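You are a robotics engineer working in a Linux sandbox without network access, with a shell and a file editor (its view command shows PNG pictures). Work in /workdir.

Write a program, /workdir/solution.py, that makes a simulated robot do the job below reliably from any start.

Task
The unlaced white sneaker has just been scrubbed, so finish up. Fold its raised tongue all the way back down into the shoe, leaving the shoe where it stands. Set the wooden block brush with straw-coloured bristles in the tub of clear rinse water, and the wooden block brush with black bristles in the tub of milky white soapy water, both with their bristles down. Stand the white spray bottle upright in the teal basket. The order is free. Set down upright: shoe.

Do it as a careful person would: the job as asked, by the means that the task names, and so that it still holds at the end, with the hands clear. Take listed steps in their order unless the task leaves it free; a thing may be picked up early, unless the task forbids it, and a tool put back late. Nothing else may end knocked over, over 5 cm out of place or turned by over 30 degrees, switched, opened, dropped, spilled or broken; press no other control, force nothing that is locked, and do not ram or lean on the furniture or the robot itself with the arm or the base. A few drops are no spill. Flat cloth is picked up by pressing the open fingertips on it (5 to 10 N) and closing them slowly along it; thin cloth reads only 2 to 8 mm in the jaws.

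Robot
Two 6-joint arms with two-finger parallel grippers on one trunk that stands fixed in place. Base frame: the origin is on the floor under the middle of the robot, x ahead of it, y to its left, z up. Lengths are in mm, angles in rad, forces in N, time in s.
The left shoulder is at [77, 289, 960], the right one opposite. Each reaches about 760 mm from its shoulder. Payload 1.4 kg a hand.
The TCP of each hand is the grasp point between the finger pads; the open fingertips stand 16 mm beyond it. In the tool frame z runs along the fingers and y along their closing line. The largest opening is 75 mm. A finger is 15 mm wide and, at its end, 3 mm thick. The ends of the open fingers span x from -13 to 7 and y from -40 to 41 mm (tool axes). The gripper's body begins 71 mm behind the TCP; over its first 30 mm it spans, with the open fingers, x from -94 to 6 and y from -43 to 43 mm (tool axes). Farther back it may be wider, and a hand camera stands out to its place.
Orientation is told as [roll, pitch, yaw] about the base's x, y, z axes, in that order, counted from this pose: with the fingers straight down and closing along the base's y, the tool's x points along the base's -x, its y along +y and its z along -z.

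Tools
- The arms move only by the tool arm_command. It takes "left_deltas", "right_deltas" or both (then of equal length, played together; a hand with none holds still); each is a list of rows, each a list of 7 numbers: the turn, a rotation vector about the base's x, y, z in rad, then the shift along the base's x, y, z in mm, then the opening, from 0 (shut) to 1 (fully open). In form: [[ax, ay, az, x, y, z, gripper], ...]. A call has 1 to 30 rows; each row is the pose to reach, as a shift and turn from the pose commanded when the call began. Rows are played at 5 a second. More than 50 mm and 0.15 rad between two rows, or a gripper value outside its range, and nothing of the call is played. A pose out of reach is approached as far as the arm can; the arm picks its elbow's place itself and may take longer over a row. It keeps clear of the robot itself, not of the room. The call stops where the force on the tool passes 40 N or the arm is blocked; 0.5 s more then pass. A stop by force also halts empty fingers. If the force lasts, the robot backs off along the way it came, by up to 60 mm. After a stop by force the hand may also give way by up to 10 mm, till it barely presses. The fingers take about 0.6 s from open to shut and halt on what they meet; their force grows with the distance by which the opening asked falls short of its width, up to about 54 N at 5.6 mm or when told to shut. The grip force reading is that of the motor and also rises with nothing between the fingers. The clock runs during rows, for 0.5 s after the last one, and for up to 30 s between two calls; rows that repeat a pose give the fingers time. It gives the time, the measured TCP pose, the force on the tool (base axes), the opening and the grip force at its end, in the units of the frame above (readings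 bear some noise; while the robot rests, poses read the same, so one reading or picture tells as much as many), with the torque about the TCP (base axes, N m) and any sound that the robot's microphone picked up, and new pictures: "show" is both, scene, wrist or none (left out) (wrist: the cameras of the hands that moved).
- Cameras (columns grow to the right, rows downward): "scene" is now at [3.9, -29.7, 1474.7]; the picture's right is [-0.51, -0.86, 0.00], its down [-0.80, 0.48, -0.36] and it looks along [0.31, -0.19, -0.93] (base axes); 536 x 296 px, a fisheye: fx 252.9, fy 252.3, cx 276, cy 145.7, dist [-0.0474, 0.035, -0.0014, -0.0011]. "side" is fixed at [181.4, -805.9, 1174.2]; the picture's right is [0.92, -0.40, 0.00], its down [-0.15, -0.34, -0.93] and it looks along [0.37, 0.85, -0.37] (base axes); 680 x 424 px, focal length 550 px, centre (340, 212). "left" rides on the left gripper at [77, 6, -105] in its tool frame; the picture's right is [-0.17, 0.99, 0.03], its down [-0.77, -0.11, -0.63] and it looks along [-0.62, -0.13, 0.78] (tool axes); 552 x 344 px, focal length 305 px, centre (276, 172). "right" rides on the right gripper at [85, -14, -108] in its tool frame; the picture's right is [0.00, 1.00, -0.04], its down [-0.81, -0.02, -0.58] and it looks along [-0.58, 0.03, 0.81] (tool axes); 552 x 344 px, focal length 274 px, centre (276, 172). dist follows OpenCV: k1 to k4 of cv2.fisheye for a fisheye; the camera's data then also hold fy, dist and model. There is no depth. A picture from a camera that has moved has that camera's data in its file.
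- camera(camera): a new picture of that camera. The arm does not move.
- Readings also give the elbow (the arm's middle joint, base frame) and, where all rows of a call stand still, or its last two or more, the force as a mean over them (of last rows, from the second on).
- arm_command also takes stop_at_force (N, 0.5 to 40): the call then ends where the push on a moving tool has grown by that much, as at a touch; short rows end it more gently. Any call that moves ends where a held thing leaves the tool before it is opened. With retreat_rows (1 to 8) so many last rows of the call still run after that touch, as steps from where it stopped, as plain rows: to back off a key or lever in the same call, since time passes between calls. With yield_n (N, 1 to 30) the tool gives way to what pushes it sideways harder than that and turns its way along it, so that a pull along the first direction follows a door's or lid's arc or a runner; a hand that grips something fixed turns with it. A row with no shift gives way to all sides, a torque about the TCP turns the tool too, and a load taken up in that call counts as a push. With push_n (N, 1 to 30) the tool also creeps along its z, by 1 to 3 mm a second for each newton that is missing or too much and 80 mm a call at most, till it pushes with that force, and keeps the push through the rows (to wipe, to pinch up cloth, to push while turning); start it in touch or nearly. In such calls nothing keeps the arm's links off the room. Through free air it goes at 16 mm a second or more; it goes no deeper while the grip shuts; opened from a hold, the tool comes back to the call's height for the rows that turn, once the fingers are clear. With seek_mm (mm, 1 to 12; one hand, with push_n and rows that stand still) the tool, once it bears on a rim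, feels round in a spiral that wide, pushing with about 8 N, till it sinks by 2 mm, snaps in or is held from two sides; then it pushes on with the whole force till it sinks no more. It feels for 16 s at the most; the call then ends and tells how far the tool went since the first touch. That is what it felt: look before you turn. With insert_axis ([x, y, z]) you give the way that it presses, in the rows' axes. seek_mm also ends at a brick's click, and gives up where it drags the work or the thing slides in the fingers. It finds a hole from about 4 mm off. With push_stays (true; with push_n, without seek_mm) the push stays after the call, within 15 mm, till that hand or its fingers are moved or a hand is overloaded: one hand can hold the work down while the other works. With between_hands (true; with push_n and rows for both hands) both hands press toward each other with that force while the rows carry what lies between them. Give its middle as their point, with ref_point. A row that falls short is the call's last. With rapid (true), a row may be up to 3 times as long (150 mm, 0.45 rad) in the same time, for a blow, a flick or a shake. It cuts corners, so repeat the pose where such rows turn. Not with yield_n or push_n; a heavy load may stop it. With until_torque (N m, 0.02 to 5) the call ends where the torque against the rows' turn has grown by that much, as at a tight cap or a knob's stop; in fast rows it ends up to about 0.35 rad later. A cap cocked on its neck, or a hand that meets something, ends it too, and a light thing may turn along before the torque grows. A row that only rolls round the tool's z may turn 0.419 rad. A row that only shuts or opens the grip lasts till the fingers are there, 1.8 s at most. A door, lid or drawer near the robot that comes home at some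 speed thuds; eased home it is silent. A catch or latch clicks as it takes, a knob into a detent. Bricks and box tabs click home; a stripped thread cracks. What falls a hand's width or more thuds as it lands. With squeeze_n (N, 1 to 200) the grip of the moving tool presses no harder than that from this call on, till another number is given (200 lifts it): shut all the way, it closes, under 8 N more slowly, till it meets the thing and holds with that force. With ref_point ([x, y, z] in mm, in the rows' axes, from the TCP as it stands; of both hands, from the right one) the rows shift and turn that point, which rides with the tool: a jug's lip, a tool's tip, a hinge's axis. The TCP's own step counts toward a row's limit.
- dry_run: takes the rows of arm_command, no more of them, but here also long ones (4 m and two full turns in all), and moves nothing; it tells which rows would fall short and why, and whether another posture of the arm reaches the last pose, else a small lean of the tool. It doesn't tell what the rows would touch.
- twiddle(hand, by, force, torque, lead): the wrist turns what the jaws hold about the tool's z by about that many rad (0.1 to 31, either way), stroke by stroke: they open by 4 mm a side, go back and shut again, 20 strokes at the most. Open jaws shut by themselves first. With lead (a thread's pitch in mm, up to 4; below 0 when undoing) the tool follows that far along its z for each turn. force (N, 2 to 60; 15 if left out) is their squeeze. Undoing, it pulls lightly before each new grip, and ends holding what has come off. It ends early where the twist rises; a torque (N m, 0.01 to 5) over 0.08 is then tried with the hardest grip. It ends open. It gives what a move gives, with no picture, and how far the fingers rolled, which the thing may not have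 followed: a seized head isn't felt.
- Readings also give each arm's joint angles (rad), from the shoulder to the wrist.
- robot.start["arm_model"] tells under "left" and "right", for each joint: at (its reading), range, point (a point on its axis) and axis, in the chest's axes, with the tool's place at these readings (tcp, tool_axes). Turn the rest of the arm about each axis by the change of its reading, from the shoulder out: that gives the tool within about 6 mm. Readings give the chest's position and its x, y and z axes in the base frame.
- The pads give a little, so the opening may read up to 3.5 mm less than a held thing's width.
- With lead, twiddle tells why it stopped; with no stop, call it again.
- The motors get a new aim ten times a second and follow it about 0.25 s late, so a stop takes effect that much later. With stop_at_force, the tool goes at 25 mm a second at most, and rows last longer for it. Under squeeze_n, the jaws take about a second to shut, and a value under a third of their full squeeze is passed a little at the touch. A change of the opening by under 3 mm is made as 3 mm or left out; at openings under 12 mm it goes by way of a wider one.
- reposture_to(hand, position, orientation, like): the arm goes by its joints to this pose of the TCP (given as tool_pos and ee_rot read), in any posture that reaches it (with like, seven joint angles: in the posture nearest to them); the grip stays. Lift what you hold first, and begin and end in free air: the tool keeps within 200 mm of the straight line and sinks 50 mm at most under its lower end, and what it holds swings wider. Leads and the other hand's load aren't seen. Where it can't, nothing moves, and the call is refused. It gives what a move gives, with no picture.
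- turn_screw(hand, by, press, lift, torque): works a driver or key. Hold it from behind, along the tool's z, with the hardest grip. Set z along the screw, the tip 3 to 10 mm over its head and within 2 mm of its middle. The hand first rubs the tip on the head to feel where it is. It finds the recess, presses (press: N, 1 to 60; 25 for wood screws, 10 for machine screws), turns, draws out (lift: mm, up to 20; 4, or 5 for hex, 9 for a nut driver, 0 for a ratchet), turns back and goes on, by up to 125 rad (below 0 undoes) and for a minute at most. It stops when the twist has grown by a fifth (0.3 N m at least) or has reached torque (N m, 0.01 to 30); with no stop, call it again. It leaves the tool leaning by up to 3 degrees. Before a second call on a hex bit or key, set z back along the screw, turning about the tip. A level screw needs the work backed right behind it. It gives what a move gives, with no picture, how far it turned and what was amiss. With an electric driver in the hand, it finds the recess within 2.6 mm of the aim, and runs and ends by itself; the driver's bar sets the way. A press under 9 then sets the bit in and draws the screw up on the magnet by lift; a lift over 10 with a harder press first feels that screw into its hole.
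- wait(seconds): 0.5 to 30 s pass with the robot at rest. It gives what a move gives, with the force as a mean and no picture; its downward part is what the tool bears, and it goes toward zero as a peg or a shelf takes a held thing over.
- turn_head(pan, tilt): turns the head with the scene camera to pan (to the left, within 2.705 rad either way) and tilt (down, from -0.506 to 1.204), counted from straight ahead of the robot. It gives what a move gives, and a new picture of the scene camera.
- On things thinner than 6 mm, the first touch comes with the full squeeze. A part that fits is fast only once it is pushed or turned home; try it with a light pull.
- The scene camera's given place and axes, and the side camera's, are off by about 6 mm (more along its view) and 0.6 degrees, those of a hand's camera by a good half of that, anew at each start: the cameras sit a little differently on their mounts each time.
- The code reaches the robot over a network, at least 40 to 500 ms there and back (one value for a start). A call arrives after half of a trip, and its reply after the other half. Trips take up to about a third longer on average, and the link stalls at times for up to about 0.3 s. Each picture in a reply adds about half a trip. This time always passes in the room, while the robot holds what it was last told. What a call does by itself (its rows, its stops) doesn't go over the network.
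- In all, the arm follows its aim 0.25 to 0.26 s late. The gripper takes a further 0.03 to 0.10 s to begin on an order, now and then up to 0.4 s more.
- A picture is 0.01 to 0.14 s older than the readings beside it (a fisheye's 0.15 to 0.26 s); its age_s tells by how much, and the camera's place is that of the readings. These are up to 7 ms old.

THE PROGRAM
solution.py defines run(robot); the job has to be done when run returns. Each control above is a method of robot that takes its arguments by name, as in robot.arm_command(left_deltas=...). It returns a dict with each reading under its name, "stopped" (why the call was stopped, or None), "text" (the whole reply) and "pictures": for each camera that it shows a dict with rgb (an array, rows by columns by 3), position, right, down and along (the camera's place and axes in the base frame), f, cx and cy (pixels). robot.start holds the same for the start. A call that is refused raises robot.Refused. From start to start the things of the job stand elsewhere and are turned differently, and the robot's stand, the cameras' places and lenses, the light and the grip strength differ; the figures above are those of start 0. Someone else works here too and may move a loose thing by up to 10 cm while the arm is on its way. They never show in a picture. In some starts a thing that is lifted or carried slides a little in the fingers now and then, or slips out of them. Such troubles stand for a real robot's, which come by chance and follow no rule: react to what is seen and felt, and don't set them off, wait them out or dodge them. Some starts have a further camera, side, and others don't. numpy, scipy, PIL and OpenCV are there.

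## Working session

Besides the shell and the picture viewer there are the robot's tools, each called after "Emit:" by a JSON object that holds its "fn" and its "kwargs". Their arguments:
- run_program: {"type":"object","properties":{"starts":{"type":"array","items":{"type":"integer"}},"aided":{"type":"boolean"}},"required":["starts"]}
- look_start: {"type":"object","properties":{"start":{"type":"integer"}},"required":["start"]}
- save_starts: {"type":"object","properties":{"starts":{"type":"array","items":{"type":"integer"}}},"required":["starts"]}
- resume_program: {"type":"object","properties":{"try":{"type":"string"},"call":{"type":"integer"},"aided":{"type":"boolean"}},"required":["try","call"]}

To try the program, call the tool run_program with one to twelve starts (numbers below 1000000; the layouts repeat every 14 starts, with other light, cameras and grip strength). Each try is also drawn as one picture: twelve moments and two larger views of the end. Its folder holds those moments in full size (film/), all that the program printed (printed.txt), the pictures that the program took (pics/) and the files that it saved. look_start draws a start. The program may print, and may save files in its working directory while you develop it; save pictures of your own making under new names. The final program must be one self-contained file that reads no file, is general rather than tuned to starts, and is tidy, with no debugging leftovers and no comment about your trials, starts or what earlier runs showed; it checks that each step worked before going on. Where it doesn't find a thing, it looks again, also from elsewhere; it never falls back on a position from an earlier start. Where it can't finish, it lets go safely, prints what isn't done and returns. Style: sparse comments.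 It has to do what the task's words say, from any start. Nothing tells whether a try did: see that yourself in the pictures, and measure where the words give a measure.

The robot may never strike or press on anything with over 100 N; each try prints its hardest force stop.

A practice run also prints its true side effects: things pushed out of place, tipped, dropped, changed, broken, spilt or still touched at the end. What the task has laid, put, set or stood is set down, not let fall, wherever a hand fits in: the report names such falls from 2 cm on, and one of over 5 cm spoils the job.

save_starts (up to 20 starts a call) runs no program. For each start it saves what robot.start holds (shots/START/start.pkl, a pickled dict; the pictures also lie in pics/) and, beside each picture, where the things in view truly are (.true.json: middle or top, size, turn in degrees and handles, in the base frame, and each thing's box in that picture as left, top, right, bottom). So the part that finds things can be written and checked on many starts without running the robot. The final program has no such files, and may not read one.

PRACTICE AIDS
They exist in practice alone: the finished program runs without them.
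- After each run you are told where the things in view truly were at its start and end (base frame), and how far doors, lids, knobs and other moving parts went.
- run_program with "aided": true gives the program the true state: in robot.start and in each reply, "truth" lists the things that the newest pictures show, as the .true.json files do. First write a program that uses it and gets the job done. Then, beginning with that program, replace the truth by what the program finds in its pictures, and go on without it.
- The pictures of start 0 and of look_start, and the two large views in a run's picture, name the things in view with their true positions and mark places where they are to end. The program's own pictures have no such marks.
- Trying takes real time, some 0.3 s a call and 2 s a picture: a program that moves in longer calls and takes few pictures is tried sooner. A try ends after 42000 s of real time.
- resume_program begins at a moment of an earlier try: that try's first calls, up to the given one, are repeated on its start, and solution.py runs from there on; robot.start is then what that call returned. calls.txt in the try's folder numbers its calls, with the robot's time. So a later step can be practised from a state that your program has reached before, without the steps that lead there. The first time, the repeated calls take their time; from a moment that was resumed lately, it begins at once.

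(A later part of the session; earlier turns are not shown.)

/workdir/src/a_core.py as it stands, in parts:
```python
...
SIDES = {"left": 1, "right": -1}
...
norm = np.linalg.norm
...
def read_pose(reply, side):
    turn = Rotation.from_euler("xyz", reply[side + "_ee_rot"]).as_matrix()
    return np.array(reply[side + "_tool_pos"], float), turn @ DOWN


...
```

Emit:
{"fn": "run_program", "kwargs": {"starts": [0,2,3,4,5,6], "aided": true}}

```text
start 0: the program ran to its end; ended at 256 s after 128 calls; force stops 0; side effects: none; picture: runs/006_start0/film.png
truly, at the start (base frame, mm): sneaker tongue middle [507.0, -7.0, 830.0], turned to 96.9 degrees (shut 0.0, open 115.0); pale shoe brush middle [418.0, -286.0, 721.0], turned -123.0 degrees; rinse box top [632.0, -304.0, 708.0], turned -111.0 degrees; black bristle brush middle [407.0, -46.0, 720.0], turned -56.0 degrees; suds box top [662.0, -164.0, 708.0], turned -81.0 degrees; shoe cleaner bottle middle [507.0, 78.0, 772.0], turned 17.0 degrees; shoe cleaner spray button middle [507.0, 78.0, 860.0], slid to -0.0 (shut 0.0, open 5.0); shoe cleaner spray top middle [507.0, 78.0, 837.0], turned 17.0 degrees; unlaced white sneaker middle [591.0, -17.0, 756.0], turned 173.0 degrees; teal basket middle [661.0, 161.0, 763.0], turned -78.0 degrees; soapy water box middle [662.0, -164.0, 731.0], turned -81.0 degrees
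truly, at the end (base frame, mm): sneaker tongue middle [601.0, -19.0, 799.0], turned to -0.0 degrees (shut 0.0, open 115.0); pale shoe brush middle [635.0, -306.0, 725.0], turned 159.0 degrees; rinse box top [632.0, -304.0, 708.0], turned -111.0 degrees; black bristle brush middle [664.0, -158.0, 725.0], turned 8.0 degrees; suds box top [662.0, -164.0, 708.0], turned -81.0 degrees; shoe cleaner bottle middle [670.0, 160.0, 776.0], turned 75.0 degrees
truly, parts that move: sneaker tongue turns from 0 (shut) to 115 (open) degrees: 96.9 at the start, -0 to 96.9 on the way, -0 at the end; shoe cleaner spray button slides from 0 (shut) to 5 (open) mm: -0 at the start, -0 to -0 on the way, -0 at the end

start 2: the program ran to its end; ended at 291 s after 127 calls; force stops 0; side effects: none; picture: runs/006_start2/film.png
truly, at the start (base frame, mm): sneaker tongue middle [497.0, -19.0, 916.0], turned to 100.4 degrees (shut 0.0, open 115.0); pale shoe brush middle [514.0, -273.0, 800.0], turned -154.0 degrees; rinse box top [707.0, -296.0, 784.0], turned -85.0 degrees; black bristle brush middle [465.0, -196.0, 799.0], turned 72.0 degrees; suds box top [697.0, -138.0, 784.0], turned -91.0 degrees; shoe cleaner bottle middle [398.0, 243.0, 854.0], turned 9.0 degrees; shoe cleaner spray top middle [398.0, 243.0, 927.0], turned 9.0 degrees; shoe cleaner spray button middle [398.0, 243.0, 952.0], slid to -0.0 (shut 0.0, open 6.0); teal basket middle [661.0, 218.0, 846.0], turned 95.0 degrees; rinse water box middle [707.0, -296.0, 815.0], turned -85.0 degrees; unlaced white sneaker middle [593.0, 0.0, 836.0], turned -169.0 degrees; soapy water box middle [697.0, -138.0, 813.0], turned -91.0 degrees; black trainer middle [726.0, -534.0, 836.0], turned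 98.0 degrees
truly, at the end (base frame, mm): sneaker tongue middle [608.0, 3.0, 885.0], turned to -0.0 degrees (shut 0.0, open 115.0); pale shoe brush middle [710.0, -303.0, 804.0], turned -175.0 degrees; rinse box top [707.0, -296.0, 784.0], turned -85.0 degrees; black bristle brush middle [702.0, -144.0, 805.0], turned -1.0 degrees; suds box top [697.0, -138.0, 784.0], turned -91.0 degrees; shoe cleaner bottle middle [638.0, 213.0, 858.0], turned 32.0 degrees
truly, parts that move: sneaker tongue turns from 0 (shut) to 115 (open) degrees: 100.4 at the start, -0 to 100.4 on the way, -0 at the end; shoe cleaner spray button slides from 0 (shut) to 6 (open) mm: -0 at the start, -0 to -0 on the way, -0 at the end

start 3: the program ran to its end; ended at 250 s after 127 calls; force stops 0; side effects: none; picture: runs/006_start3/film.png
truly, at the start (base frame, mm): sneaker tongue middle [414.0, -30.0, 911.0], turned to 100.4 degrees (shut 0.0, open 115.0); pale shoe brush middle [329.0, -333.0, 794.0], turned -23.0 degrees; rinse box top [548.0, -170.0, 780.0], turned -87.0 degrees; black bristle brush middle [340.0, -223.0, 793.0], turned -148.0 degrees; suds box top [538.0, -330.0, 780.0], turned 75.0 degrees; shoe cleaner bottle middle [335.0, 133.0, 850.0], turned 92.0 degrees; basket top [597.0, 217.0, 780.0], turned -10.0 degrees; soapy water box middle [538.0, -330.0, 806.0], turned 75.0 degrees; shoe cleaner spray top middle [335.0, 133.0, 922.0], turned 92.0 degrees; shoe cleaner spray button middle [335.0, 133.0, 947.0], slid to -0.0 (shut 0.0, open 6.0); rinse water box middle [548.0, -170.0, 808.0], turned -87.0 degrees; teal basket middle [597.0, 217.0, 841.0], turned -10.0 degrees; black trainer middle [532.0, -564.0, 832.0], turned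 84.0 degrees; unlaced white sneaker middle [508.0, -6.0, 832.0], turned -166.0 degrees; black trainer middle [651.0, -567.0, 832.0], turned 86.0 degrees
truly, at the end (base frame, mm): sneaker tongue middle [519.0, -4.0, 880.0], turned to -0.0 degrees (shut 0.0, open 115.0); pale shoe brush middle [550.0, -173.0, 798.0], turned 3.0 degrees; rinse box top [548.0, -170.0, 780.0], turned -87.0 degrees; black bristle brush middle [542.0, -328.0, 798.0], turned 166.0 degrees; suds box top [538.0, -330.0, 780.0], turned 75.0 degrees; shoe cleaner bottle middle [577.0, 222.0, 854.0], turned 85.0 degrees; black trainer middle [532.0, -564.0, 832.0], turned 84.0 degrees; soapy water box middle [538.0, -330.0, 806.0], turned 75.0 degrees
truly, parts that move: sneaker tongue turns from 0 (shut) to 115 (open) degrees: 100.4 at the start, -0 to 100.4 on the way, -0 at the end; shoe cleaner spray button slides from 0 (shut) to 6 (open) mm: -0 at the start, -0 to -0 on the way, -0 at the end

start 4: the program ran to its end; ended at 243 s after 117 calls; force stops 0; side effects: black brush tipped; picture: runs/006_start4/film.png
truly, at the start (base frame, mm): sneaker tongue middle [489.0, 113.0, 799.0], turned to 112.8 degrees (shut 0.0, open 115.0); pale shoe brush middle [500.0, -203.0, 705.0], turned -89.0 degrees; rinse box top [678.0, -138.0, 692.0], turned -67.0 degrees; black bristle brush middle [526.0, -92.0, 703.0], turned -2.0 degrees; suds box top [685.0, -7.0, 692.0], turned -84.0 degrees; shoe cleaner bottle middle [443.0, 300.0, 754.0], turned 146.0 degrees; shoe cleaner spray button middle [443.0, 300.0, 839.0], slid to -0.0 (shut 0.0, open 5.0); shoe cleaner spray top middle [443.0, 300.0, 817.0], turned 146.0 degrees; unlaced white sneaker middle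 [585.0, 115.0, 738.0], turned -179.0 degrees; teal basket middle [628.0, 304.0, 745.0], turned -88.0 degrees
truly, at the end (base frame, mm): sneaker tongue middle [595.0, 115.0, 780.0], turned to -0.0 degrees (shut 0.0, open 115.0); pale shoe brush middle [681.0, -135.0, 709.0], turned -157.0 degrees; rinse box top [678.0, -138.0, 692.0], turned -67.0 degrees; black bristle brush middle [499.0, -122.0, 704.0], turned -3.0 degrees; suds box top [685.0, -7.0, 692.0], turned -84.0 degrees; shoe cleaner bottle middle [634.0, 312.0, 757.0], turned 119.0 degrees
truly, parts that move: sneaker tongue turns from 0 (shut) to 115 (open) degrees: 112.8 at the start, -0 to 112.8 on the way, -0 at the end; shoe cleaner spray button slides from 0 (shut) to 5 (open) mm: -0 at the start, -0 to -0 on the way, -0 at the end

start 5: the program ran to its end; ended at 273 s after 130 calls; force stops 0; side effects: none; picture: runs/006_start5/film.png
truly, at the start (base frame, mm): sneaker tongue middle [449.0, 24.0, 801.0], turned to 92.3 degrees (shut 0.0, open 115.0); pale shoe brush middle [452.0, -252.0, 695.0], turned 13.0 degrees; rinse box top [580.0, -112.0, 683.0], turned -56.0 degrees; black bristle brush middle [429.0, -135.0, 694.0], turned -7.0 degrees; suds box top [597.0, -261.0, 683.0], turned 89.0 degrees; shoe cleaner bottle middle [337.0, 37.0, 743.0], turned 101.0 degrees; basket top [541.0, 204.0, 683.0], turned 85.0 degrees; shoe cleaner spray button middle [337.0, 37.0, 827.0], slid to -0.0 (shut 0.0, open 5.0); shoe cleaner spray top middle [337.0, 37.0, 806.0], turned 101.0 degrees; soapy water box middle [597.0, -261.0, 705.0], turned 89.0 degrees; teal basket middle [541.0, 204.0, 736.0], turned 85.0 degrees; rinse water box middle [580.0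, -112.0, 706.0], turned -56.0 degrees; unlaced white sneaker middle [525.0, 25.0, 728.0], turned -179.0 degrees; black trainer middle [621.0, -455.0, 728.0], turned 102.0 degrees
truly, at the end (base frame, mm): sneaker tongue middle [536.0, 25.0, 770.0], turned to -0.0 degrees (shut 0.0, open 115.0); pale shoe brush middle [581.0, -114.0, 698.0], turned 33.0 degrees; rinse box top [580.0, -112.0, 683.0], turned -56.0 degrees; black bristle brush middle [596.0, -260.0, 699.0], turned -2.0 degrees; suds box top [597.0, -261.0, 683.0], turned 89.0 degrees; shoe cleaner bottle middle [546.0, 204.0, 747.0], turned 103.0 degrees; basket top [541.0, 204.0, 683.0], turned 85.0 degrees
truly, parts that move: sneaker tongue turns from 0 (shut) to 115 (open) degrees: 92.3 at the start, -0 to 92.3 on the way, -0 at the end; shoe cleaner spray button slides from 0 (shut) to 5 (open) mm: -0 at the start, -0 to -0 on the way, -0 at the end

start 6: the program ran to its end; ended at 270 s after 129 calls; force stops 0; side effects: none; picture: runs/006_start6/film.png
truly, at the start (base frame, mm): sneaker tongue middle [546.0, 3.0, 806.0], turned to 96.0 degrees (shut 0.0, open 115.0); pale shoe brush middle [512.0, -282.0, 701.0], turned 149.0 degrees; rinse box top [670.0, -89.0, 688.0], turned -73.0 degrees; black bristle brush middle [444.0, -129.0, 701.0], turned 24.0 degrees; suds box top [667.0, -224.0, 688.0], turned -89.0 degrees; shoe cleaner bottle middle [424.0, 117.0, 749.0], turned -28.0 degrees; shoe cleaner spray button middle [424.0, 117.0, 834.0], slid to -0.0 (shut 0.0, open 5.0); shoe cleaner spray top middle [424.0, 117.0, 812.0], turned -28.0 degrees; teal basket middle [518.0, 242.0, 740.0], turned 176.0 degrees; soapy water box middle [667.0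, -224.0, 713.0], turned -89.0 degrees; unlaced white sneaker middle [605.0, 58.0, 734.0], turned -137.0 degrees; rinse water box middle [670.0, -89.0, 713.0], turned -73.0 degrees
truly, at the end (base frame, mm): sneaker tongue middle [612.0, 64.0, 776.0], turned to -0.0 degrees (shut 0.0, open 115.0); pale shoe brush middle [674.0, -87.0, 704.0], turned -163.0 degrees; rinse box top [670.0, -89.0, 688.0], turned -73.0 degrees; black bristle brush middle [671.0, -219.0, 706.0], turned 2.0 degrees; suds box top [667.0, -224.0, 688.0], turned -89.0 degrees; shoe cleaner bottle middle [522.0, 244.0, 753.0], turned 6.0 degrees; basket top [518.0, 242.0, 688.0], turned 176.0 degrees
truly, parts that move: sneaker tongue turns from 0 (shut) to 115 (open) degrees: 96 at the start, -0 to 96 on the way, -0 at the end; shoe cleaner spray button slides from 0 (shut) to 5 (open) mm: -0 at the start, -0 to -0 on the way, -0 at the end
```

```bash
cd /workdir && cat > dev/track.py <<'E'
import pickle,sys
L=pickle.load(open(sys.argv[1]+'/log.pkl','rb'))
last={}
for i,(n,kw,r) in enumerate(L):
    for t in r.get('truth') or []:
        if any(k in t['name'] for k in sys.argv[2:]) and 'tilt' in t:
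            s=str([t[k] for k in('centre','yaw','tilt','foot_top_z')])
            if last.get(t['name'])!=s: print(i,t['name'],s);last[t['name']]=s
E
grep -H -E "MOVED|TROUBLE|stopped|heard|reach|^table|^grip|^fold" runs/006_start*/dbg.txt | cut -c10-230 | sed -e 's/^\(.*table [0-9.]* [0-9.]* [0-9]*\).*/\1/' ; grep -n -A14 "grip black" runs/006_start4/dbg.txt | tail -32 | cut -c1-260; python3 dev/track.py runs/006_start4 "black bristle"
```

```text
start0/dbg.txt:table 706.79 705.00 43
start0/dbg.txt:grip bottle 65.06 ('left', np.float64(-0.766), 0) 25.84 107.74 44.67
start0/dbg.txt:fold left 0.00 45.00 42.59 52.25
start0/dbg.txt:   #63 l 2 d [ 0.  0. -4.] at [594.2 -17.9 826.1] F [-4.9  1.6  1.3] w 12.20 0.00 heard: thud
start0/dbg.txt:grip pale brush 44.87 ('right', np.float64(-0.906), 0) 78.90 143.48 22.20
start0/dbg.txt:grip black brush 44.30 ('right', np.float64(-0.819), 9) 17.41 34.47 25.12
start0/dbg.txt:grip pale brush 44.66 ('right', np.float64(-0.906), 0) 78.90 143.49 21.99
start0/dbg.txt:grip black brush 44.30 ('right', np.float64(-0.819), 9) 17.41 34.33 25.12
start2/dbg.txt:table 776.36 780.00 33
start2/dbg.txt:grip bottle 66.04 ('left', np.float64(-0.766), 0) 140.52 95.68 44.07
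start2/dbg.txt:fold right 0.00 45.00 30.86 76.73
start2/dbg.txt:   #62 r 27 d [206.4  38.8 -49.6] at [597.1   3.6 913.5] F [-7.6 -4.8  0.8] w 12.20 0.60 heard: thud
start2/dbg.txt:grip pale brush 34.31 ('right', np.float64(-0.707), 0) 10.79 143.88 23.64
start2/dbg.txt:grip black brush 45.47 ('right', np.float64(-0.707), 0) 20.13 101.29 25.59
start2/dbg.txt:grip black brush 45.56 ('right', np.float64(-0.707), 0) 20.13 101.48 25.68
start2/dbg.txt:grip pale brush 43.52 ('right', np.float64(-0.707), 0) 63.03 143.58 23.64
start3/dbg.txt:table 772.60 776.00 24
start3/dbg.txt:grip bottle 66.83 ('left', np.float64(-0.819), 0) 86.85 100.17 44.17
start3/dbg.txt:fold left 0.00 45.00 56.67 104.54
start3/dbg.txt:   #62 l 27 d [204.6  50.4 -48.2] at [508.   -9.9 908.5] F [-6.   4.5  1.3] w 12.20 0.10 heard: thud
start3/dbg.txt:grip pale brush 47.98 ('right', np.float64(-0.906), 0) 34.00 75.58 25.32
start3/dbg.txt:grip black brush 50.99 ('right', np.float64(-0.906), 0) 48.72 86.74 28.33
start3/dbg.txt:grip black brush 50.99 ('right', np.float64(-0.906), 0) 48.72 86.83 28.33
start3/dbg.txt:grip pale brush 47.98 ('right', np.float64(-0.906), 0) 64.54 76.27 25.32
start4/dbg.txt:table 686.59 688.00 44
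start4/dbg.txt:grip bottle 67.33 ('left', np.float64(-0.819), 0) 86.49 116.67 44.67
start4/dbg.txt:fold left 0.00 45.00 102.43 58.55
start4/dbg.txt:   #62 l 2 d [ 0.  0. -4.] at [581.3 120.8 793.8] F [-4.6  1.2  3.1] w 11.70 0.00 heard: thud
start4/dbg.txt:grip pale brush 42.71 ('right', np.float64(-0.766), 0) 65.27 70.74 22.14
start4/dbg.txt:grip black brush 35.58 ('right', np.float64(-0.643), 17) 19.45 145.05 19.40
start4/dbg.txt:grip pale brush 42.46 ('right', np.float64(-0.766), 0) 65.27 71.00 21.89
start4/dbg.txt:grip black brush 34.92 ('right', np.float64(-0.643), 17) 67.64 145.41 18.74
start4/dbg.txt:   #111 r 12 d [156.5  81.4  43.6] at [540.3 -69.7 797.4] F [ 1.   0.1 -0.2] w 0.30 0.00 stopped in row 4 (right hand): the held thing left the tool; the commanded pose is now the measured one
start4/dbg.txt:TROUBLE the arm was stopped: stopped in row 4 (right hand): the held thing left the tool; the commanded pose is now the measured one
start5/dbg.txt:table 680.58 679.00 30
start5/dbg.txt:grip bottle 67.33 ('left', np.float64(-0.819), 0) 25.12 111.98 44.67
start5/dbg.txt:fold left 0.00 45.00 110.30 44.85
start5/dbg.txt:   #62 l 24 d [186.5   3.2 -49.7] at [522.7  27.9 788.3] F [-2.   1.6  1.5] w 12.00 0.00 heard: thud
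start5/dbg.txt:grip pale brush 44.91 ('right', np.float64(-0.906), 0) 30.52 137.84 22.24
start5/dbg.txt:grip black brush 47.60 ('right', np.float64(-0.906), 0) 34.34 152.96 24.93
start5/dbg.txt:grip black brush 47.60 ('right', np.float64(-0.906), 0) 34.34 153.70 24.93
start5/dbg.txt:grip pale brush 44.91 ('right', np.float64(-0.906), 0) 30.52 138.81 22.24
start5/dbg.txt:MOVED at grasp pale brush [-31.   47.   -0.4]
start5/dbg.txt:grip pale brush 44.91 ('right', np.float64(-0.906), 0) 56.54 124.17 22.24
start6/dbg.txt:table 689.44 685.00 35
start6/dbg.txt:grip bottle 65.76 ('left', np.float64(-0.819), 0) 21.48 137.86 44.67
start6/dbg.txt:fold right 0.00 45.00 21.55 66.26
start6/dbg.txt:   #65 r 2 d [ 0.  0. -4.] at [606.   57.9 797.6] F [-5.7 -3.5  2.7] w 11.80 0.00 heard: thud
start6/dbg.txt:grip pale brush 41.69 ('right', np.float64(-0.766), 0) 31.11 142.92 21.12
start6/dbg.txt:grip black brush 48.08 ('right', np.float64(-0.866), 0) 73.64 140.17 26.12
start6/dbg.txt:grip black brush 47.80 ('right', np.float64(-0.819), 0) 73.14 124.60 26.53
start6/dbg.txt:grip pale brush 41.40 ('right', np.float64(-0.766), 9) 41.61 141.25 22.33
100:grip black brush 35.58 ('right', np.float64(-0.643), 17) 19.45 145.05 19.40
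101-  route right 88.73 110.73 205.55
102-   #70 r 21 d [ 405.4  318.2 -134.6] at [ 614.7 -196.3  895.2] F [-7.6 -0.7 -0.8] w 75.00 0.10
103-   #71 camera right
104-  route right 78.60 100.60 159.48
105-   #72 r 13 d [-109.3   -5.6  -43.5] at [ 507.1 -199.9  850.9] F [1.3 0.2 0.7] w 75.00 0.00
106-   #73 camera right
107-grip pale brush 42.46 ('right', np.float64(-0.766), 0) 65.27 71.00 21.89
108-  route right 17.51 39.51 87.48
109-   #74 r 17 d [ -6.1 -23.  -71.5] at [ 497.6 -223.6  769.5] F [ 3.9  0.  -0.6] w 63.90 0.00
110-   #75 camera right
111-   #76 r 9 d [  0.7  22.4 -63. ] at [ 503.4 -203.3  718.9] F [-1.6 -0.6  1.9] w 63.90 0.00
112-   #77 r 2 d [-2.9  2.   0. ] at [ 500.  -201.1  715.4] F [ 1.1 -0.6  0.1] w 63.90 0.10
113-   #78 camera right
114-   #79 r 3 d [0. 0. 0.] at [ 499.3 -201.1  714.8] F [-1.6 -1.4  1.1] w 29.70 21.20
--
144:grip black brush 34.92 ('right', np.float64(-0.643), 17) 67.64 145.41 18.74
145-  route right 4.83 26.83 82.91
146-   #103 r 13 d [-47.9  48.2 -67.7] at [481.  -90.  764.3] F [ 3.4  0.8 -1.6] w 65.70 0.00
147-   #104 camera right
148-   #105 r 9 d [ 28.   -0.6 -61.5] at [507.3 -89.2 711.3] F [-3.4 -1.1  3.9] w 65.70 0.10
149-   #106 r 2 d [ 2.  -0.3  0. ] at [510.  -89.5 711.5] F [-4.5 -0.8  2.4] w 65.70 0.10
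150-   #107 camera right
151-   #108 r 3 d [0. 0. 0.] at [510.7 -89.5 711.8] F [-2.2 -0.6  2.4] w 31.20 20.60
152-   #109 r 6 d [-2.3  0.1 37.9] at [508.3 -90.2 740.2] F [ 2.5  1.9 -2.6] w 31.20 21.00
153-   #110 camera right
154-  route right -0.51 21.49 102.41
155-   #111 r 12 d [156.5  81.4  43.6] at [540.3 -69.7 797.4] F [ 1.   0.1 -0.2] w 0.30 0.00 stopped in row 4 (right hand): the held thing left the tool; the commanded pose is now the measured one
156-TROUBLE the arm was stopped: stopped in row 4 (right hand): the held thing left the tool; the commanded pose is now the measured one
157-   #112 camera right
158-   #113 turn_head 0.00 0.95
0 black bristle brush [[526.0, -92.0, 703.0], -2.0, 0, [688.0, 718.0]]
108 black bristle brush [[527.0, -87.0, 703.0], -2.0, 0, [688.0, 718.0]]
109 black bristle brush [[524.0, -89.0, 731.0], -2.0, 1, [716.0, 747.0]]
111 black bristle brush [[499.0, -122.0, 704.0], -3.0, 85, [687.0, 721.0]]
```

Emit:
{"fn": "run_program", "kwargs": {"starts": [7,8,9,10,11,12,13], "aided": true}}

```text
start 7: the program ran to its end; ended at 251 s after 126 calls; force stops 0; side effects: none; picture: runs/007_start7/film.png
truly, at the start (base frame, mm): sneaker tongue middle [452.0, 132.0, 911.0], turned to 97.4 degrees (shut 0.0, open 115.0); pale shoe brush middle [436.0, -289.0, 794.0], turned 46.0 degrees; rinse box top [668.0, -174.0, 779.0], turned -90.0 degrees; black bristle brush middle [353.0, -65.0, 793.0], turned 93.0 degrees; suds box top [636.0, -9.0, 779.0], turned -71.0 degrees; shoe cleaner bottle middle [309.0, 400.0, 848.0], turned 127.0 degrees; shoe cleaner spray top middle [309.0, 400.0, 920.0], turned 127.0 degrees; shoe cleaner spray button middle [309.0, 400.0, 944.0], slid to -0.0 (shut 0.0, open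 6.0); teal basket middle [574.0, 357.0, 838.0], turned -63.0 degrees; unlaced white sneaker middle [546.0, 136.0, 830.0], turned -178.0 degrees; rinse water box middle [668.0, -174.0, 809.0], turned -90.0 degrees; black trainer middle [703.0, -404.0, 830.0], turned 100.0 degrees; soapy water box middle [636.0, -9.0, 807.0], turned -71.0 degrees; black trainer middle [808.0, -371.0, 830.0], turned 97.0 degrees
truly, at the end (base frame, mm): sneaker tongue middle [560.0, 135.0, 878.0], turned to -0.0 degrees (shut 0.0, open 115.0); pale shoe brush middle [678.0, -186.0, 799.0], turned 0.0 degrees; rinse box top [668.0, -175.0, 779.0], turned -90.0 degrees; black bristle brush middle [635.0, -18.0, 799.0], turned 20.0 degrees; suds box top [636.0, -9.0, 779.0], turned -71.0 degrees; shoe cleaner bottle middle [578.0, 357.0, 852.0], turned 95.0 degrees; shoe cleaner spray button middle [578.0, 357.0, 948.0], slid to -0.0 (shut 0.0, open 6.0); shoe cleaner spray top middle [578.0, 357.0, 924.0], turned 95.0 degrees; teal basket middle [574.0, 357.0, 838.0], turned -63.0 degrees
truly, parts that move: sneaker tongue turns from 0 (shut) to 115 (open) degrees: 97.4 at the start, -0 to 97.4 on the way, -0 at the end; shoe cleaner spray button slides from 0 (shut) to 6 (open) mm: -0 at the start, -0 to -0 on the way, -0 at the end

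start 8: the program ran to its end; ended at 242 s after 127 calls; force stops 0; side effects: none; picture: runs/007_start8/film.png
truly, at the start (base frame, mm): sneaker tongue middle [393.0, 29.0, 903.0], turned to 100.4 degrees (shut 0.0, open 115.0); pale shoe brush middle [400.0, -294.0, 790.0], turned 121.0 degrees; rinse box top [505.0, -133.0, 775.0], turned -86.0 degrees; black bristle brush middle [283.0, -93.0, 788.0], turned -13.0 degrees; suds box top [552.0, -303.0, 774.0], turned -99.0 degrees; shoe cleaner bottle middle [350.0, 267.0, 843.0], turned -114.0 degrees; shoe cleaner spray top middle [350.0, 267.0, 913.0], turned -114.0 degrees; shoe cleaner spray button middle [350.0, 267.0, 938.0], slid to -0.0 (shut 0.0, open 6.0); teal basket middle [533.0, 234.0, 836.0], turned 97.0 degrees; soapy water box middle [552.0, -303.0, 800.0], turned -99.0 degrees; rinse water box middle [505.0, -133.0, 805.0], turned -86.0 degrees; black trainer middle [527.0, -526.0, 825.0], turned 88.0 degrees; unlaced white sneaker middle [488.0, 20.0, 825.0], turned 175.0 degrees; black trainer middle [640.0, -518.0, 825.0], turned 85.0 degrees
truly, at the end (base frame, mm): sneaker tongue middle [508.0, 14.0, 873.0], turned to -0.0 degrees (shut 0.0, open 115.0); pale shoe brush middle [509.0, -137.0, 795.0], turned -177.0 degrees; rinse box top [505.0, -133.0, 775.0], turned -86.0 degrees; black bristle brush middle [553.0, -304.0, 794.0], turned -8.0 degrees; suds box top [552.0, -303.0, 774.0], turned -99.0 degrees; shoe cleaner bottle middle [540.0, 232.0, 847.0], turned -129.0 degrees; black trainer middle [527.0, -526.0, 825.0], turned 88.0 degrees; sponge middle [482.0, -731.0, 787.0]; shoe cleaner spray top middle [540.0, 232.0, 918.0], turned -129.0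 degrees
truly, parts that move: sneaker tongue turns from 0 (shut) to 115 (open) degrees: 100.4 at the start, -0 to 100.4 on the way, -0 at the end; shoe cleaner spray button slides from 0 (shut) to 6 (open) mm: -0 at the start, -0 to -0 on the way, -0 at the end

start 9: the program ran to its end; ended at 250 s after 118 calls; force stops 0; side effects: none; picture: runs/007_start9/film.png
truly, at the start (base frame, mm): sneaker tongue middle [454.0, 55.0, 902.0], turned to 94.9 degrees (shut 0.0, open 115.0); pale shoe brush middle [383.0, -231.0, 784.0], turned 3.0 degrees; rinse box top [623.0, -254.0, 769.0], turned -78.0 degrees; black bristle brush middle [402.0, -46.0, 783.0], turned 8.0 degrees; suds box top [622.0, -98.0, 769.0], turned 82.0 degrees; shoe cleaner bottle middle [387.0, 297.0, 838.0], turned -105.0 degrees; basket top [586.0, 272.0, 769.0], turned 16.0 degrees; shoe cleaner spray top middle [387.0, 297.0, 909.0], turned -105.0 degrees; shoe cleaner spray button middle [387.0, 297.0, 933.0], slid to -0.0 (shut 0.0, open 6.0); teal basket middle [586.0, 272.0, 830.0], turned 16.0 degrees; rinse water box middle [623.0, -254.0, 799.0], turned -78.0 degrees; black trainer middle [627.0, -486.0, 820.0], turned 88.0 degrees; unlaced white sneaker middle [544.0, 53.0, 820.0], turned 178.0 degrees; soapy water box middle [622.0, -98.0, 797.0], turned 82.0 degrees; black trainer middle [745.0, -470.0, 820.0], turned 91.0 degrees
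truly, at the end (base frame, mm): sneaker tongue middle [555.0, 52.0, 867.0], turned to -0.0 degrees (shut 0.0, open 115.0); pale shoe brush middle [628.0, -256.0, 789.0], turned 13.0 degrees; rinse box top [623.0, -254.0, 769.0], turned -78.0 degrees; black bristle brush middle [625.0, -98.0, 789.0], turned -7.0 degrees; suds box top [622.0, -98.0, 769.0], turned 82.0 degrees; shoe cleaner bottle middle [370.0, 297.0, 838.0], turned -115.0 degrees; basket top [586.0, 272.0, 769.0], turned 16.0 degrees; shoe cleaner spray button middle [370.0, 297.0, 933.0], slid to -0.0 (shut 0.0, open 6.0); shoe cleaner spray top middle [370.0, 297.0, 909.0], turned -115.0 degrees
truly, parts that move: sneaker tongue turns from 0 (shut) to 115 (open) degrees: 94.9 at the start, -0 to 94.9 on the way, -0 at the end; shoe cleaner spray button slides from 0 (shut) to 6 (open) mm: -0 at the start, -0 to -0 on the way, -0 at the end

start 10: the program ran to its end; ended at 280 s after 130 calls; force stops 0; side effects: none; picture: runs/007_start10/film.png
truly, at the start (base frame, mm): sneaker tongue middle [416.0, 53.0, 808.0], turned to 109.6 degrees (shut 0.0, open 115.0); pale shoe brush middle [357.0, -251.0, 710.0], turned -28.0 degrees; rinse box top [529.0, -230.0, 697.0], turned -87.0 degrees; black bristle brush middle [459.0, -91.0, 710.0], turned -68.0 degrees; suds box top [597.0, -90.0, 697.0], turned -91.0 degrees; shoe cleaner bottle middle [329.0, 77.0, 759.0], turned -72.0 degrees; basket top [536.0, 252.0, 697.0], turned 4.0 degrees; shoe cleaner spray button middle [329.0, 77.0, 846.0], slid to -0.0 (shut 0.0, open 5.0); shoe cleaner spray top middle [329.0, 77.0, 824.0], turned -72.0 degrees; rinse water box middle [529.0, -230.0, 722.0], turned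 -87.0 degrees; soapy water box middle [597.0, -90.0, 722.0], turned -91.0 degrees; unlaced white sneaker middle [511.0, 62.0, 743.0], turned -175.0 degrees; teal basket middle [536.0, 252.0, 753.0], turned 4.0 degrees; black trainer middle [611.0, -438.0, 743.0], turned 109.0 degrees
truly, at the end (base frame, mm): sneaker tongue middle [523.0, 62.0, 787.0], turned to -0.0 degrees (shut 0.0, open 115.0); pale shoe brush middle [530.0, -228.0, 713.0], turned 3.0 degrees; rinse box top [529.0, -230.0, 697.0], turned -87.0 degrees; black bristle brush middle [463.0, -92.0, 710.0], turned -69.0 degrees; suds box top [597.0, -90.0, 697.0], turned -91.0 degrees; shoe cleaner bottle middle [518.0, 251.0, 763.0], turned -67.0 degrees; shoe cleaner spray button middle [518.0, 251.0, 850.0], slid to -0.0 (shut 0.0, open 5.0)
truly, parts that move: sneaker tongue turns from 0 (shut) to 115 (open) degrees: 109.6 at the start, -0 to 109.6 on the way, -0 at the end; shoe cleaner spray button slides from 0 (shut) to 5 (open) mm: -0 at the start, -0 to -0 on the way, -0 at the end

start 11: the program ran to its end; ended at 268 s after 127 calls; force stops 0; side effects: none; picture: runs/007_start11/film.png
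truly, at the start (base frame, mm): sneaker tongue middle [413.0, 117.0, 901.0], turned to 113.5 degrees (shut 0.0, open 115.0); pale shoe brush middle [376.0, -313.0, 798.0], turned 49.0 degrees; rinse box top [599.0, -61.0, 782.0], turned -89.0 degrees; black bristle brush middle [395.0, -116.0, 795.0], turned 19.0 degrees; suds box top [613.0, -212.0, 781.0], turned -84.0 degrees; shoe cleaner bottle middle [289.0, 159.0, 851.0], turned -91.0 degrees; basket top [503.0, 315.0, 781.0], turned -171.0 degrees; shoe cleaner spray top middle [289.0, 159.0, 922.0], turned -91.0 degrees; shoe cleaner spray button middle [289.0, 159.0, 947.0], slid to -0.0 (shut 0.0, open 6.0); teal basket middle [503.0, 315.0, 839.0], turned -171.0 degrees; soapy water box middle [613.0, -212.0, 807.0], turned -84.0 degrees; black trainer middle [656.0, -436.0, 833.0], turned 99.0 degrees; rinse water box middle [599.0, -61.0, 813.0], turned -89.0 degrees; unlaced white sneaker middle [520.0, 96.0, 833.0], turned 169.0 degrees; black trainer middle [767.0, -421.0, 833.0], turned 97.0 degrees
truly, at the end (base frame, mm): sneaker tongue middle [539.0, 90.0, 881.0], turned to -0.0 degrees (shut 0.0, open 115.0); pale shoe brush middle [589.0, -60.0, 802.0], turned 1.0 degrees; black bristle brush middle [615.0, -209.0, 800.0], turned 6.0 degrees; suds box top [613.0, -212.0, 781.0], turned -84.0 degrees; shoe cleaner bottle middle [509.0, 310.0, 855.0], turned -58.0 degrees; basket top [503.0, 315.0, 781.0], turned -171.0 degrees; shoe cleaner spray button middle [509.0, 310.0, 951.0], slid to -0.0 (shut 0.0, open 6.0); shoe cleaner spray top middle [509.0, 310.0, 926.0], turned -58.0 degrees; teal basket middle [503.0, 315.0, 839.0], turned -171.0 degrees
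truly, parts that move: sneaker tongue turns from 0 (shut) to 115 (open) degrees: 113.5 at the start, -0 to 113.5 on the way, -0 at the end; shoe cleaner spray button slides from 0 (shut) to 6 (open) mm: -0 at the start, -0 to -0 on the way, -0 at the end

start 12: the program ran to its end; ended at 251 s after 126 calls; force stops 0; side effects: none; picture: runs/007_start12/film.png
truly, at the start (base frame, mm): sneaker tongue middle [471.0, 34.0, 798.0], turned to 92.6 degrees (shut 0.0, open 115.0); pale shoe brush middle [378.0, -358.0, 692.0], turned 83.0 degrees; rinse box top [598.0, -244.0, 679.0], turned -98.0 degrees; black bristle brush middle [453.0, -89.0, 692.0], turned -126.0 degrees; suds box top [626.0, -99.0, 679.0], turned -96.0 degrees; shoe cleaner bottle middle [401.0, 282.0, 740.0], turned 104.0 degrees; shoe cleaner spray button middle [401.0, 282.0, 825.0], slid to -0.0 (shut 0.0, open 5.0); shoe cleaner spray top middle [401.0, 282.0, 803.0], turned 104.0 degrees; unlaced white sneaker middle [548.0, 35.0, 725.0], turned -179.0 degrees; teal basket middle [563.0, 215.0, 731.0], turned -82.0 degrees; rinse water box middle [598.0, -244.0, 704.0], turned -98.0 degrees; soapy water box middle [626.0, -99.0, 704.0], turned -96.0 degrees
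truly, at the end (base frame, mm): sneaker tongue middle [561.0, 34.0, 767.0], turned to -0.0 degrees (shut 0.0, open 115.0); pale shoe brush middle [604.0, -244.0, 696.0], turned -9.0 degrees; rinse box top [598.0, -244.0, 679.0], turned -98.0 degrees; black bristle brush middle [623.0, -93.0, 697.0], turned 174.0 degrees; suds box top [626.0, -99.0, 679.0], turned -96.0 degrees; shoe cleaner bottle middle [570.0, 223.0, 744.0], turned 66.0 degrees
truly, parts that move: sneaker tongue turns from 0 (shut) to 115 (open) degrees: 92.6 at the start, -0 to 92.6 on the way, -0 at the end; shoe cleaner spray button slides from 0 (shut) to 5 (open) mm: -0 at the start, -0 to -0 on the way, -0 at the end

start 13: the program ran to its end; ended at 279 s after 128 calls; force stops 0; side effects: none; picture: runs/007_start13/film.png
truly, at the start (base frame, mm): sneaker tongue middle [469.0, 74.0, 891.0], turned to 110.0 degrees (shut 0.0, open 115.0); pale shoe brush middle [498.0, -181.0, 787.0], turned -56.0 degrees; rinse box top [684.0, -206.0, 771.0], turned 96.0 degrees; black bristle brush middle [384.0, 0.0, 784.0], turned -82.0 degrees; suds box top [656.0, -62.0, 771.0], turned 89.0 degrees; shoe cleaner bottle middle [393.0, 284.0, 839.0], turned 128.0 degrees; basket top [556.0, 286.0, 771.0], turned -90.0 degrees; shoe cleaner spray top middle [393.0, 284.0, 909.0], turned 128.0 degrees; shoe cleaner spray button middle [393.0, 284.0, 933.0], slid to -0.0 (shut 0.0, open 6.0); teal basket middle [556.0, 286.0, 827.0], turned -90.0 degrees; rinse water box middle [684.0, -206.0, 801.0], turned 96.0 degrees; black trainer middle [705.0, -436.0, 821.0], turned 99.0 degrees; soapy water box middle [656.0, -62.0, 797.0], turned 89.0 degrees; unlaced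 white sneaker middle [572.0, 79.0, 822.0], turned -177.0 degrees; black trainer middle [812.0, -417.0, 821.0], turned 92.0 degrees
truly, at the end (base frame, mm): sneaker tongue middle [587.0, 78.0, 868.0], turned to -0.0 degrees (shut 0.0, open 115.0); pale shoe brush middle [684.0, -204.0, 791.0], turned 6.0 degrees; rinse box top [684.0, -206.0, 771.0], turned 96.0 degrees; black bristle brush middle [659.0, -61.0, 789.0], turned -179.0 degrees; suds box top [656.0, -62.0, 771.0], turned 89.0 degrees; shoe cleaner bottle middle [564.0, 291.0, 843.0], turned 99.0 degrees; shoe cleaner spray button middle [564.0, 291.0, 937.0], slid to -0.0 (shut 0.0, open 6.0); shoe cleaner spray top middle [564.0, 291.0, 913.0], turned 99.0 degrees
truly, parts that move: sneaker tongue turns from 0 (shut) to 115 (open) degrees: 110 at the start, -0 to 110 on the way, -0 at the end; shoe cleaner spray button slides from 0 (shut) to 6 (open) mm: -0 at the start, -0 to -0 on the way, -0 at the end
```

```bash
cd /workdir && grep -H -E "MOVED|TROUBLE|stopped|heard|reach|^table" runs/007_start*/dbg.txt | cut -c10-200 | sed -e 's/^\(.*table [0-9.]* [0-9.]* [0-9]*\).*/\1/' ; python3 dev/track.py runs/007_start9 "cleaner bottle"; grep -B4 -A2 "left the tool" runs/007_start9/dbg.txt runs/007_start10/dbg.txt -h | cut -c1-130;  python3 dev/track.py runs/007_start10 "black bristle"
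cat > dev/slide.py <<'E'
exec(open('/workdir/src/a_core.py').read())
import pickle,sys
np.set_printoptions(precision=0,suppress=True,linewidth=200)
for d in sys.argv[1:]:
    L=pickle.load(open(d+'/log.pkl','rb'));ref={}
    for i,(n,kw,r) in enumerate(L):
        for h in SIDES:
            if n=='arm_command' and h+'_deltas' in kw and r[h+'_grip_force']>10:
                p,R=read_pose(r,h)
                for t in r['truth']:
                    if t['name'] in('black bristle brush','pale shoe brush','shoe cleaner bottle') and norm(t['centre']-p)<70:
                        l=(t['centre']-p)@R
                        l0=ref.setdefault(t['name'],l)
                        if l0 is l: print(d[-8:],t['name'],'held at',l,end='; ')
                        if norm(l-l0)>4.5 or t['tilt']>6: print('\n   slide',i,t['name'],l-l0,'tilt',t['tilt'],end='')
    print()
E
python3 dev/slide.py runs/00[67]*
```

```text
start10/dbg.txt:table 690.96 693.00 34
start10/dbg.txt:   #61 l 25 d [191.7  17.6 -48.7] at [511.4  60.4 808.1] F [-6.1  3.2  3.1] w 12.00 0.40 heard: thud
start10/dbg.txt:MOVED at hover pale brush [ 17. -82.   1.]
start11/dbg.txt:table 773.50 777.00 28
start11/dbg.txt:   #61 l 27 d [204.8 -40.  -48.5] at [520.4  91.5 909.4] F [-5.3  1.9  2.8] w 11.60 0.20 heard: thud
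start11/dbg.txt:MOVED at hover black brush [29.  87.   0.7]
start12/dbg.txt:table 681.20 675.00 43
start12/dbg.txt:   #62 l 25 d [189.2   4.5 -47.6] at [553.2  29.8 805.7] F [-4.8  2.4  3.4] w 11.60 0.10 heard: thud
start13/dbg.txt:table 767.73 767.00 32
start13/dbg.txt:   #61 l 26 d [203.8  11.9 -50.3] at [573.6  77.7 896.7] F [-6.5  2.6  1.7] w 11.70 0.00 heard: thud
start13/dbg.txt:MOVED at hover pale brush [-8.  91.  -3.7]
start7/dbg.txt:table 773.44 774.00 42
start7/dbg.txt:   #61 l 27 d [208.8   7.4 -49.1] at [547.7 133.1 904.1] F [-4.2  1.4  2.1] w 11.90 0.10 heard: thud
start8/dbg.txt:table 771.05 770.00 24
start8/dbg.txt:   #63 l 27 d [207.4 -18.7 -47.5] at [488.1   9.3 907.7] F [-5.8  4.6  2.8] w 12.00 0.00 heard: thud
start8/dbg.txt:   #79 r 2 d [-1.6 -2.1  0. ] at [291.1 -86.8 804. ] F [-1.5  1.4  1.5] w 71.00 0.10 right hand out of reach, approached as far as the arm can: row 1 (row 1: the arm would meet
start9/dbg.txt:table 766.15 765.00 30
start9/dbg.txt:   #38 l 6 d [ 0.3  0.  37.9] at [382.4 297.3 902.8] F [ 0.7  0.5 -0.3] w 38.50 0.00 stopped in row 6 (left hand): the held thing left the tool; the commanded pose is now the m
start9/dbg.txt:TROUBLE stopped in row 6 (left hand): the held thing left the tool; the commanded pose is now the measured one
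start9/dbg.txt:   #48 l 26 d [206.6  -6.9 -49.7] at [544.1  53.2 887.1] F [-7.5  4.7 -1. ] w 12.00 0.00 heard: thud
start9/dbg.txt:MOVED at hover black brush [ -8. -88.   0.]
0 shoe cleaner bottle [[387.0, 297.0, 838.0], -105.0, 0, [765.0, 910.0]]
37 shoe cleaner bottle [[388.0, 298.0, 838.0], -105.0, 0, [765.0, 911.0]]
38 shoe cleaner bottle [[371.0, 298.0, 838.0], -114.0, 0, [765.0, 911.0]]
39 shoe cleaner bottle [[371.0, 297.0, 838.0], -114.0, 0, [765.0, 911.0]]
40 shoe cleaner bottle [[370.0, 297.0, 838.0], -115.0, 0, [765.0, 911.0]]
41 shoe cleaner bottle [[370.0, 297.0, 838.0], -115.0, 0, [765.0, 910.0]]
   #34 camera left
   #35 l 12 d [ 28.3  -0.2 -93.1] at [386.3 298.  874.1] F [-0.4 -0.6  1.7] w 75.00 0.00
   #36 camera left
   #37 l 3 d [0. 0. 0.] at [386.2 297.8 872.3] F [-2.3 -0.2 -0.5] w 50.50 22.40
   #38 l 6 d [ 0.3  0.  37.9] at [382.4 297.3 902.8] F [ 0.7  0.5 -0.3] w 38.50 0.00 stopped in row 6 (left hand): the held thing 
TROUBLE stopped in row 6 (left hand): the held thing left the tool; the commanded pose is now the measured one
   #39 camera left
   #40 turn_head 0.00 0.95
0 black bristle brush [[459.0, -91.0, 710.0], -68.0, 0, [693.0, 727.0]]
110 black bristle brush [[463.0, -92.0, 710.0], -69.0, 0, [693.0, 727.0]]
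6_start0 shoe cleaner bottle held at [25.  0. 29.]; 6_start0 pale shoe brush held at [ 3. -1.  9.]; 6_start0 black bristle brush held at [ 0. 10. 12.]; 
   slide 113 black bristle brush [-8. -3.  3.] tilt 1
   slide 116 black bristle brush [-7. -3.  1.] tilt 1
   slide 117 black bristle brush [-8. -3.  2.] tilt 1
   slide 118 black bristle brush [-8. -3.  2.] tilt 1
   slide 119 black bristle brush [-8. -2.  1.] tilt 1
   slide 120 black bristle brush [-7. -3.  2.] tilt 1
   slide 121 black bristle brush [-8. -3.  1.] tilt 1
6_start2 shoe cleaner bottle held at [35.  6. 20.]; 
   slide 38 shoe cleaner bottle [0. 0. 0.] tilt 8
   slide 39 shoe cleaner bottle [ 2. -2.  2.] tilt 8
   slide 41 shoe cleaner bottle [ 8. -1.  1.] tilt 3
   slide 44 shoe cleaner bottle [3. 0. 2.] tilt 9
   slide 45 shoe cleaner bottle [ 3. -1.  2.] tilt 8
   slide 46 shoe cleaner bottle [ 2. -1.  2.] tilt 8
   slide 47 shoe cleaner bottle [ 2. -1.  2.] tilt 8
   slide 48 shoe cleaner bottle [ 3. -1.  2.] tilt 8
   slide 49 shoe cleaner bottle [ 2. -1.  1.] tilt 7
   slide 50 shoe cleaner bottle [ 2. -0.  1.] tilt 76_start2 black bristle brush held at [5. 2. 8.]; 
   slide 84 black bristle brush [ 2. -6.  6.] tilt 2
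   slide 87 black bristle brush [ 1. -6.  5.] tilt 0
   slide 88 black bristle brush [ 2. -6.  6.] tilt 0
   slide 89 black bristle brush [ 2. -6.  5.] tilt 1
   slide 90 black bristle brush [ 1. -6.  5.] tilt 1
   slide 91 black bristle brush [ 2. -6.  5.] tilt 1
   slide 92 black bristle brush [ 2. -5.  4.] tilt 16_start2 pale shoe brush held at [13.  0.  6.]; 
   slide 112 pale shoe brush [ 2. -2.  5.] tilt 4
   slide 115 pale shoe brush [ 2. -2.  4.] tilt 1
   slide 116 pale shoe brush [ 2. -2.  4.] tilt 1
   slide 117 pale shoe brush [ 2. -2.  4.] tilt 2
   slide 118 pale shoe brush [ 1. -3.  4.] tilt 2
   slide 119 pale shoe brush [ 2. -3.  4.] tilt 2
6_start3 shoe cleaner bottle held at [27.  1. 25.]; 6_start3 black bristle brush held at [ 5. -1.  7.]; 6_start3 pale shoe brush held at [6. 0. 8.]; 
6_start4 shoe cleaner bottle held at [15. -1. 25.]; 
   slide 40 shoe cleaner bottle [-1.  1.  8.] tilt 3
   slide 45 shoe cleaner bottle [1. 4. 3.] tilt 26_start4 pale shoe brush held at [8. 0. 6.]; 6_start4 black bristle brush held at [-4.  3. 18.]; 
6_start5 shoe cleaner bottle held at [18. -2. 27.]; 6_start5 black bristle brush held at [ 6.  1. 10.]; 6_start5 pale shoe brush held at [6. 0. 9.]; 
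6_start6 shoe cleaner bottle held at [14.  1. 34.]; 6_start6 black bristle brush held at [10. -0. 11.]; 6_start6 pale shoe brush held at [-1.  1. 16.]; 
   slide 112 pale shoe brush [ 3. -4. -1.] tilt 1
   slide 115 pale shoe brush [ 3. -4. -0.] tilt 1
   slide 116 pale shoe brush [ 4. -5. -1.] tilt 1
   slide 117 pale shoe brush [ 4. -4. -1.] tilt 1
   slide 118 pale shoe brush [ 4. -4. -0.] tilt 1
   slide 119 pale shoe brush [ 4. -5. -1.] tilt 1
   slide 120 pale shoe brush [ 3. -5. -0.] tilt 1
   slide 121 pale shoe brush [ 4. -4. -1.] tilt 1
   slide 122 pale shoe brush [ 3. -4. -1.] tilt 1
_start10 shoe cleaner bottle held at [23.  3. 25.]; _start10 pale shoe brush held at [10.  2.  5.]; 
_start11 shoe cleaner bottle held at [24.  4. 26.]; 
   slide 40 shoe cleaner bottle [-0. -6. -1.] tilt 2
   slide 43 shoe cleaner bottle [-1. -6. -1.] tilt 2
   slide 44 shoe cleaner bottle [-0. -6. -1.] tilt 2
   slide 45 shoe cleaner bottle [-1. -5. -1.] tilt 2
   slide 46 shoe cleaner bottle [-1. -5. -1.] tilt 2
   slide 47 shoe cleaner bottle [-1. -5. -0.] tilt 2
   slide 48 shoe cleaner bottle [-1. -5. -1.] tilt 2
   slide 49 shoe cleaner bottle [-0. -5. -1.] tilt 1
   slide 50 shoe cleaner bottle [-1. -5. -1.] tilt 0_start11 black bristle brush held at [ 12. -11.   9.]; 
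   slide 84 black bristle brush [ 4.  7. -0.] tilt 1
   slide 87 black bristle brush [1. 6. 0.] tilt 0
   slide 88 black bristle brush [ 1.  6. -1.] tilt 1
   slide 89 black bristle brush [ 1.  6. -1.] tilt 0
   slide 90 black bristle brush [ 0.  7. -1.] tilt 0
   slide 91 black bristle brush [ 1.  6. -1.] tilt 0
   slide 92 black bristle brush [ 1.  7. -1.] tilt 0_start11 pale shoe brush held at [16.  1.  7.]; 
   slide 112 pale shoe brush [  4. -11.   2.] tilt 3
   slide 115 pale shoe brush [  2. -12.   1.] tilt 1
   slide 116 pale shoe brush [  2. -11.   2.] tilt 1
   slide 117 pale shoe brush [  2. -12.   1.] tilt 1
   slide 118 pale shoe brush [  1. -11.   1.] tilt 1
   slide 119 pale shoe brush [  2. -12.   1.] tilt 1
   slide 120 pale shoe brush [  2. -12.   0.] tilt 1
_start12 shoe cleaner bottle held at [32. -1. 25.]; _start12 black bristle brush held at [12. -1. 12.]; _start12 pale shoe brush held at [ 4.  0. 13.]; 
_start13 shoe cleaner bottle held at [26. -0. 29.]; _start13 black bristle brush held at [ 8. -1. 22.]; 
   slide 82 black bristle brush [-2. -1.  5.] tilt 3
   slide 85 black bristle brush [-2. -2.  5.] tilt 1
   slide 86 black bristle brush [-2. -2.  4.] tilt 1
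   slide 87 black bristle brush [-2. -3.  5.] tilt 1
   slide 88 black bristle brush [-2. -2.  5.] tilt 1
   slide 89 black bristle brush [-3. -2.  5.] tilt 1
   slide 90 black bristle brush [-2. -2.  4.] tilt 1
   slide 91 black bristle brush [-3. -2.  5.] tilt 1_start13 pale shoe brush held at [-2. -3. 22.]; 
   slide 113 pale shoe brush [ 7.  3. -1.] tilt 3
   slide 116 pale shoe brush [ 7.  2. -0.] tilt 1
   slide 117 pale shoe brush [ 7.  3. -1.] tilt 1
   slide 118 pale shoe brush [ 8.  2. -0.] tilt 1
   slide 119 pale shoe brush [7. 2. 0.] tilt 1
   slide 120 pale shoe brush [ 7.  2. -1.] tilt 1
   slide 121 pale shoe brush [ 7.  2. -0.] tilt 1
7_start7 shoe cleaner bottle held at [24. -2. 27.]; 
   slide 40 shoe cleaner bottle [7. 3. 8.] tilt 4
   slide 43 shoe cleaner bottle [7. 1. 7.] tilt 4
   slide 44 shoe cleaner bottle [7. 2. 7.] tilt 4
   slide 45 shoe cleaner bottle [8. 2. 7.] tilt 3
   slide 46 shoe cleaner bottle [7. 2. 7.] tilt 3
   slide 47 shoe cleaner bottle [8. 2. 6.] tilt 3
   slide 48 shoe cleaner bottle [9. 1. 5.] tilt 1
   slide 49 shoe cleaner bottle [10.  1.  3.] tilt 0
   slide 50 shoe cleaner bottle [10.  1.  3.] tilt 17_start7 black bristle brush held at [ 1.  1. 12.]; 
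   slide 82 black bristle brush [ 7. -2.  4.] tilt 2
   slide 85 black bristle brush [ 9. -0. -1.] tilt 2
   slide 86 black bristle brush [10.  0.  0.] tilt 2
   slide 87 black bristle brush [10. -0. -1.] tilt 2
   slide 88 black bristle brush [10.  0. -1.] tilt 2
   slide 89 black bristle brush [ 9.  0. -1.] tilt 2
   slide 90 black bristle brush [ 8.  0. -1.] tilt 27_start7 pale shoe brush held at [ 1. -2. 14.]; 
   slide 110 pale shoe brush [3. 1. 5.] tilt 1
   slide 113 pale shoe brush [4. 1. 5.] tilt 2
   slide 114 pale shoe brush [4. 0. 5.] tilt 2
   slide 115 pale shoe brush [ 4. -0.  5.] tilt 2
   slide 116 pale shoe brush [4. 1. 5.] tilt 2
   slide 117 pale shoe brush [3. 0. 4.] tilt 1
   slide 118 pale shoe brush [ 3. -0.  4.] tilt 1
   slide 119 pale shoe brush [4. 1. 4.] tilt 1
7_start8 shoe cleaner bottle held at [33.  2. 30.]; 7_start8 black bristle brush held at [11. -3. 10.]; 7_start8 pale shoe brush held at [ 1.  0. 13.]; 
   slide 119 pale shoe brush [ 1. -3.  3.] tilt 1
7_start9 shoe cleaner bottle held at [18.  1. 29.]; 7_start9 black bristle brush held at [ 9. -1.  8.]; 7_start9 pale shoe brush held at [ 4.  0. 10.]; 
```

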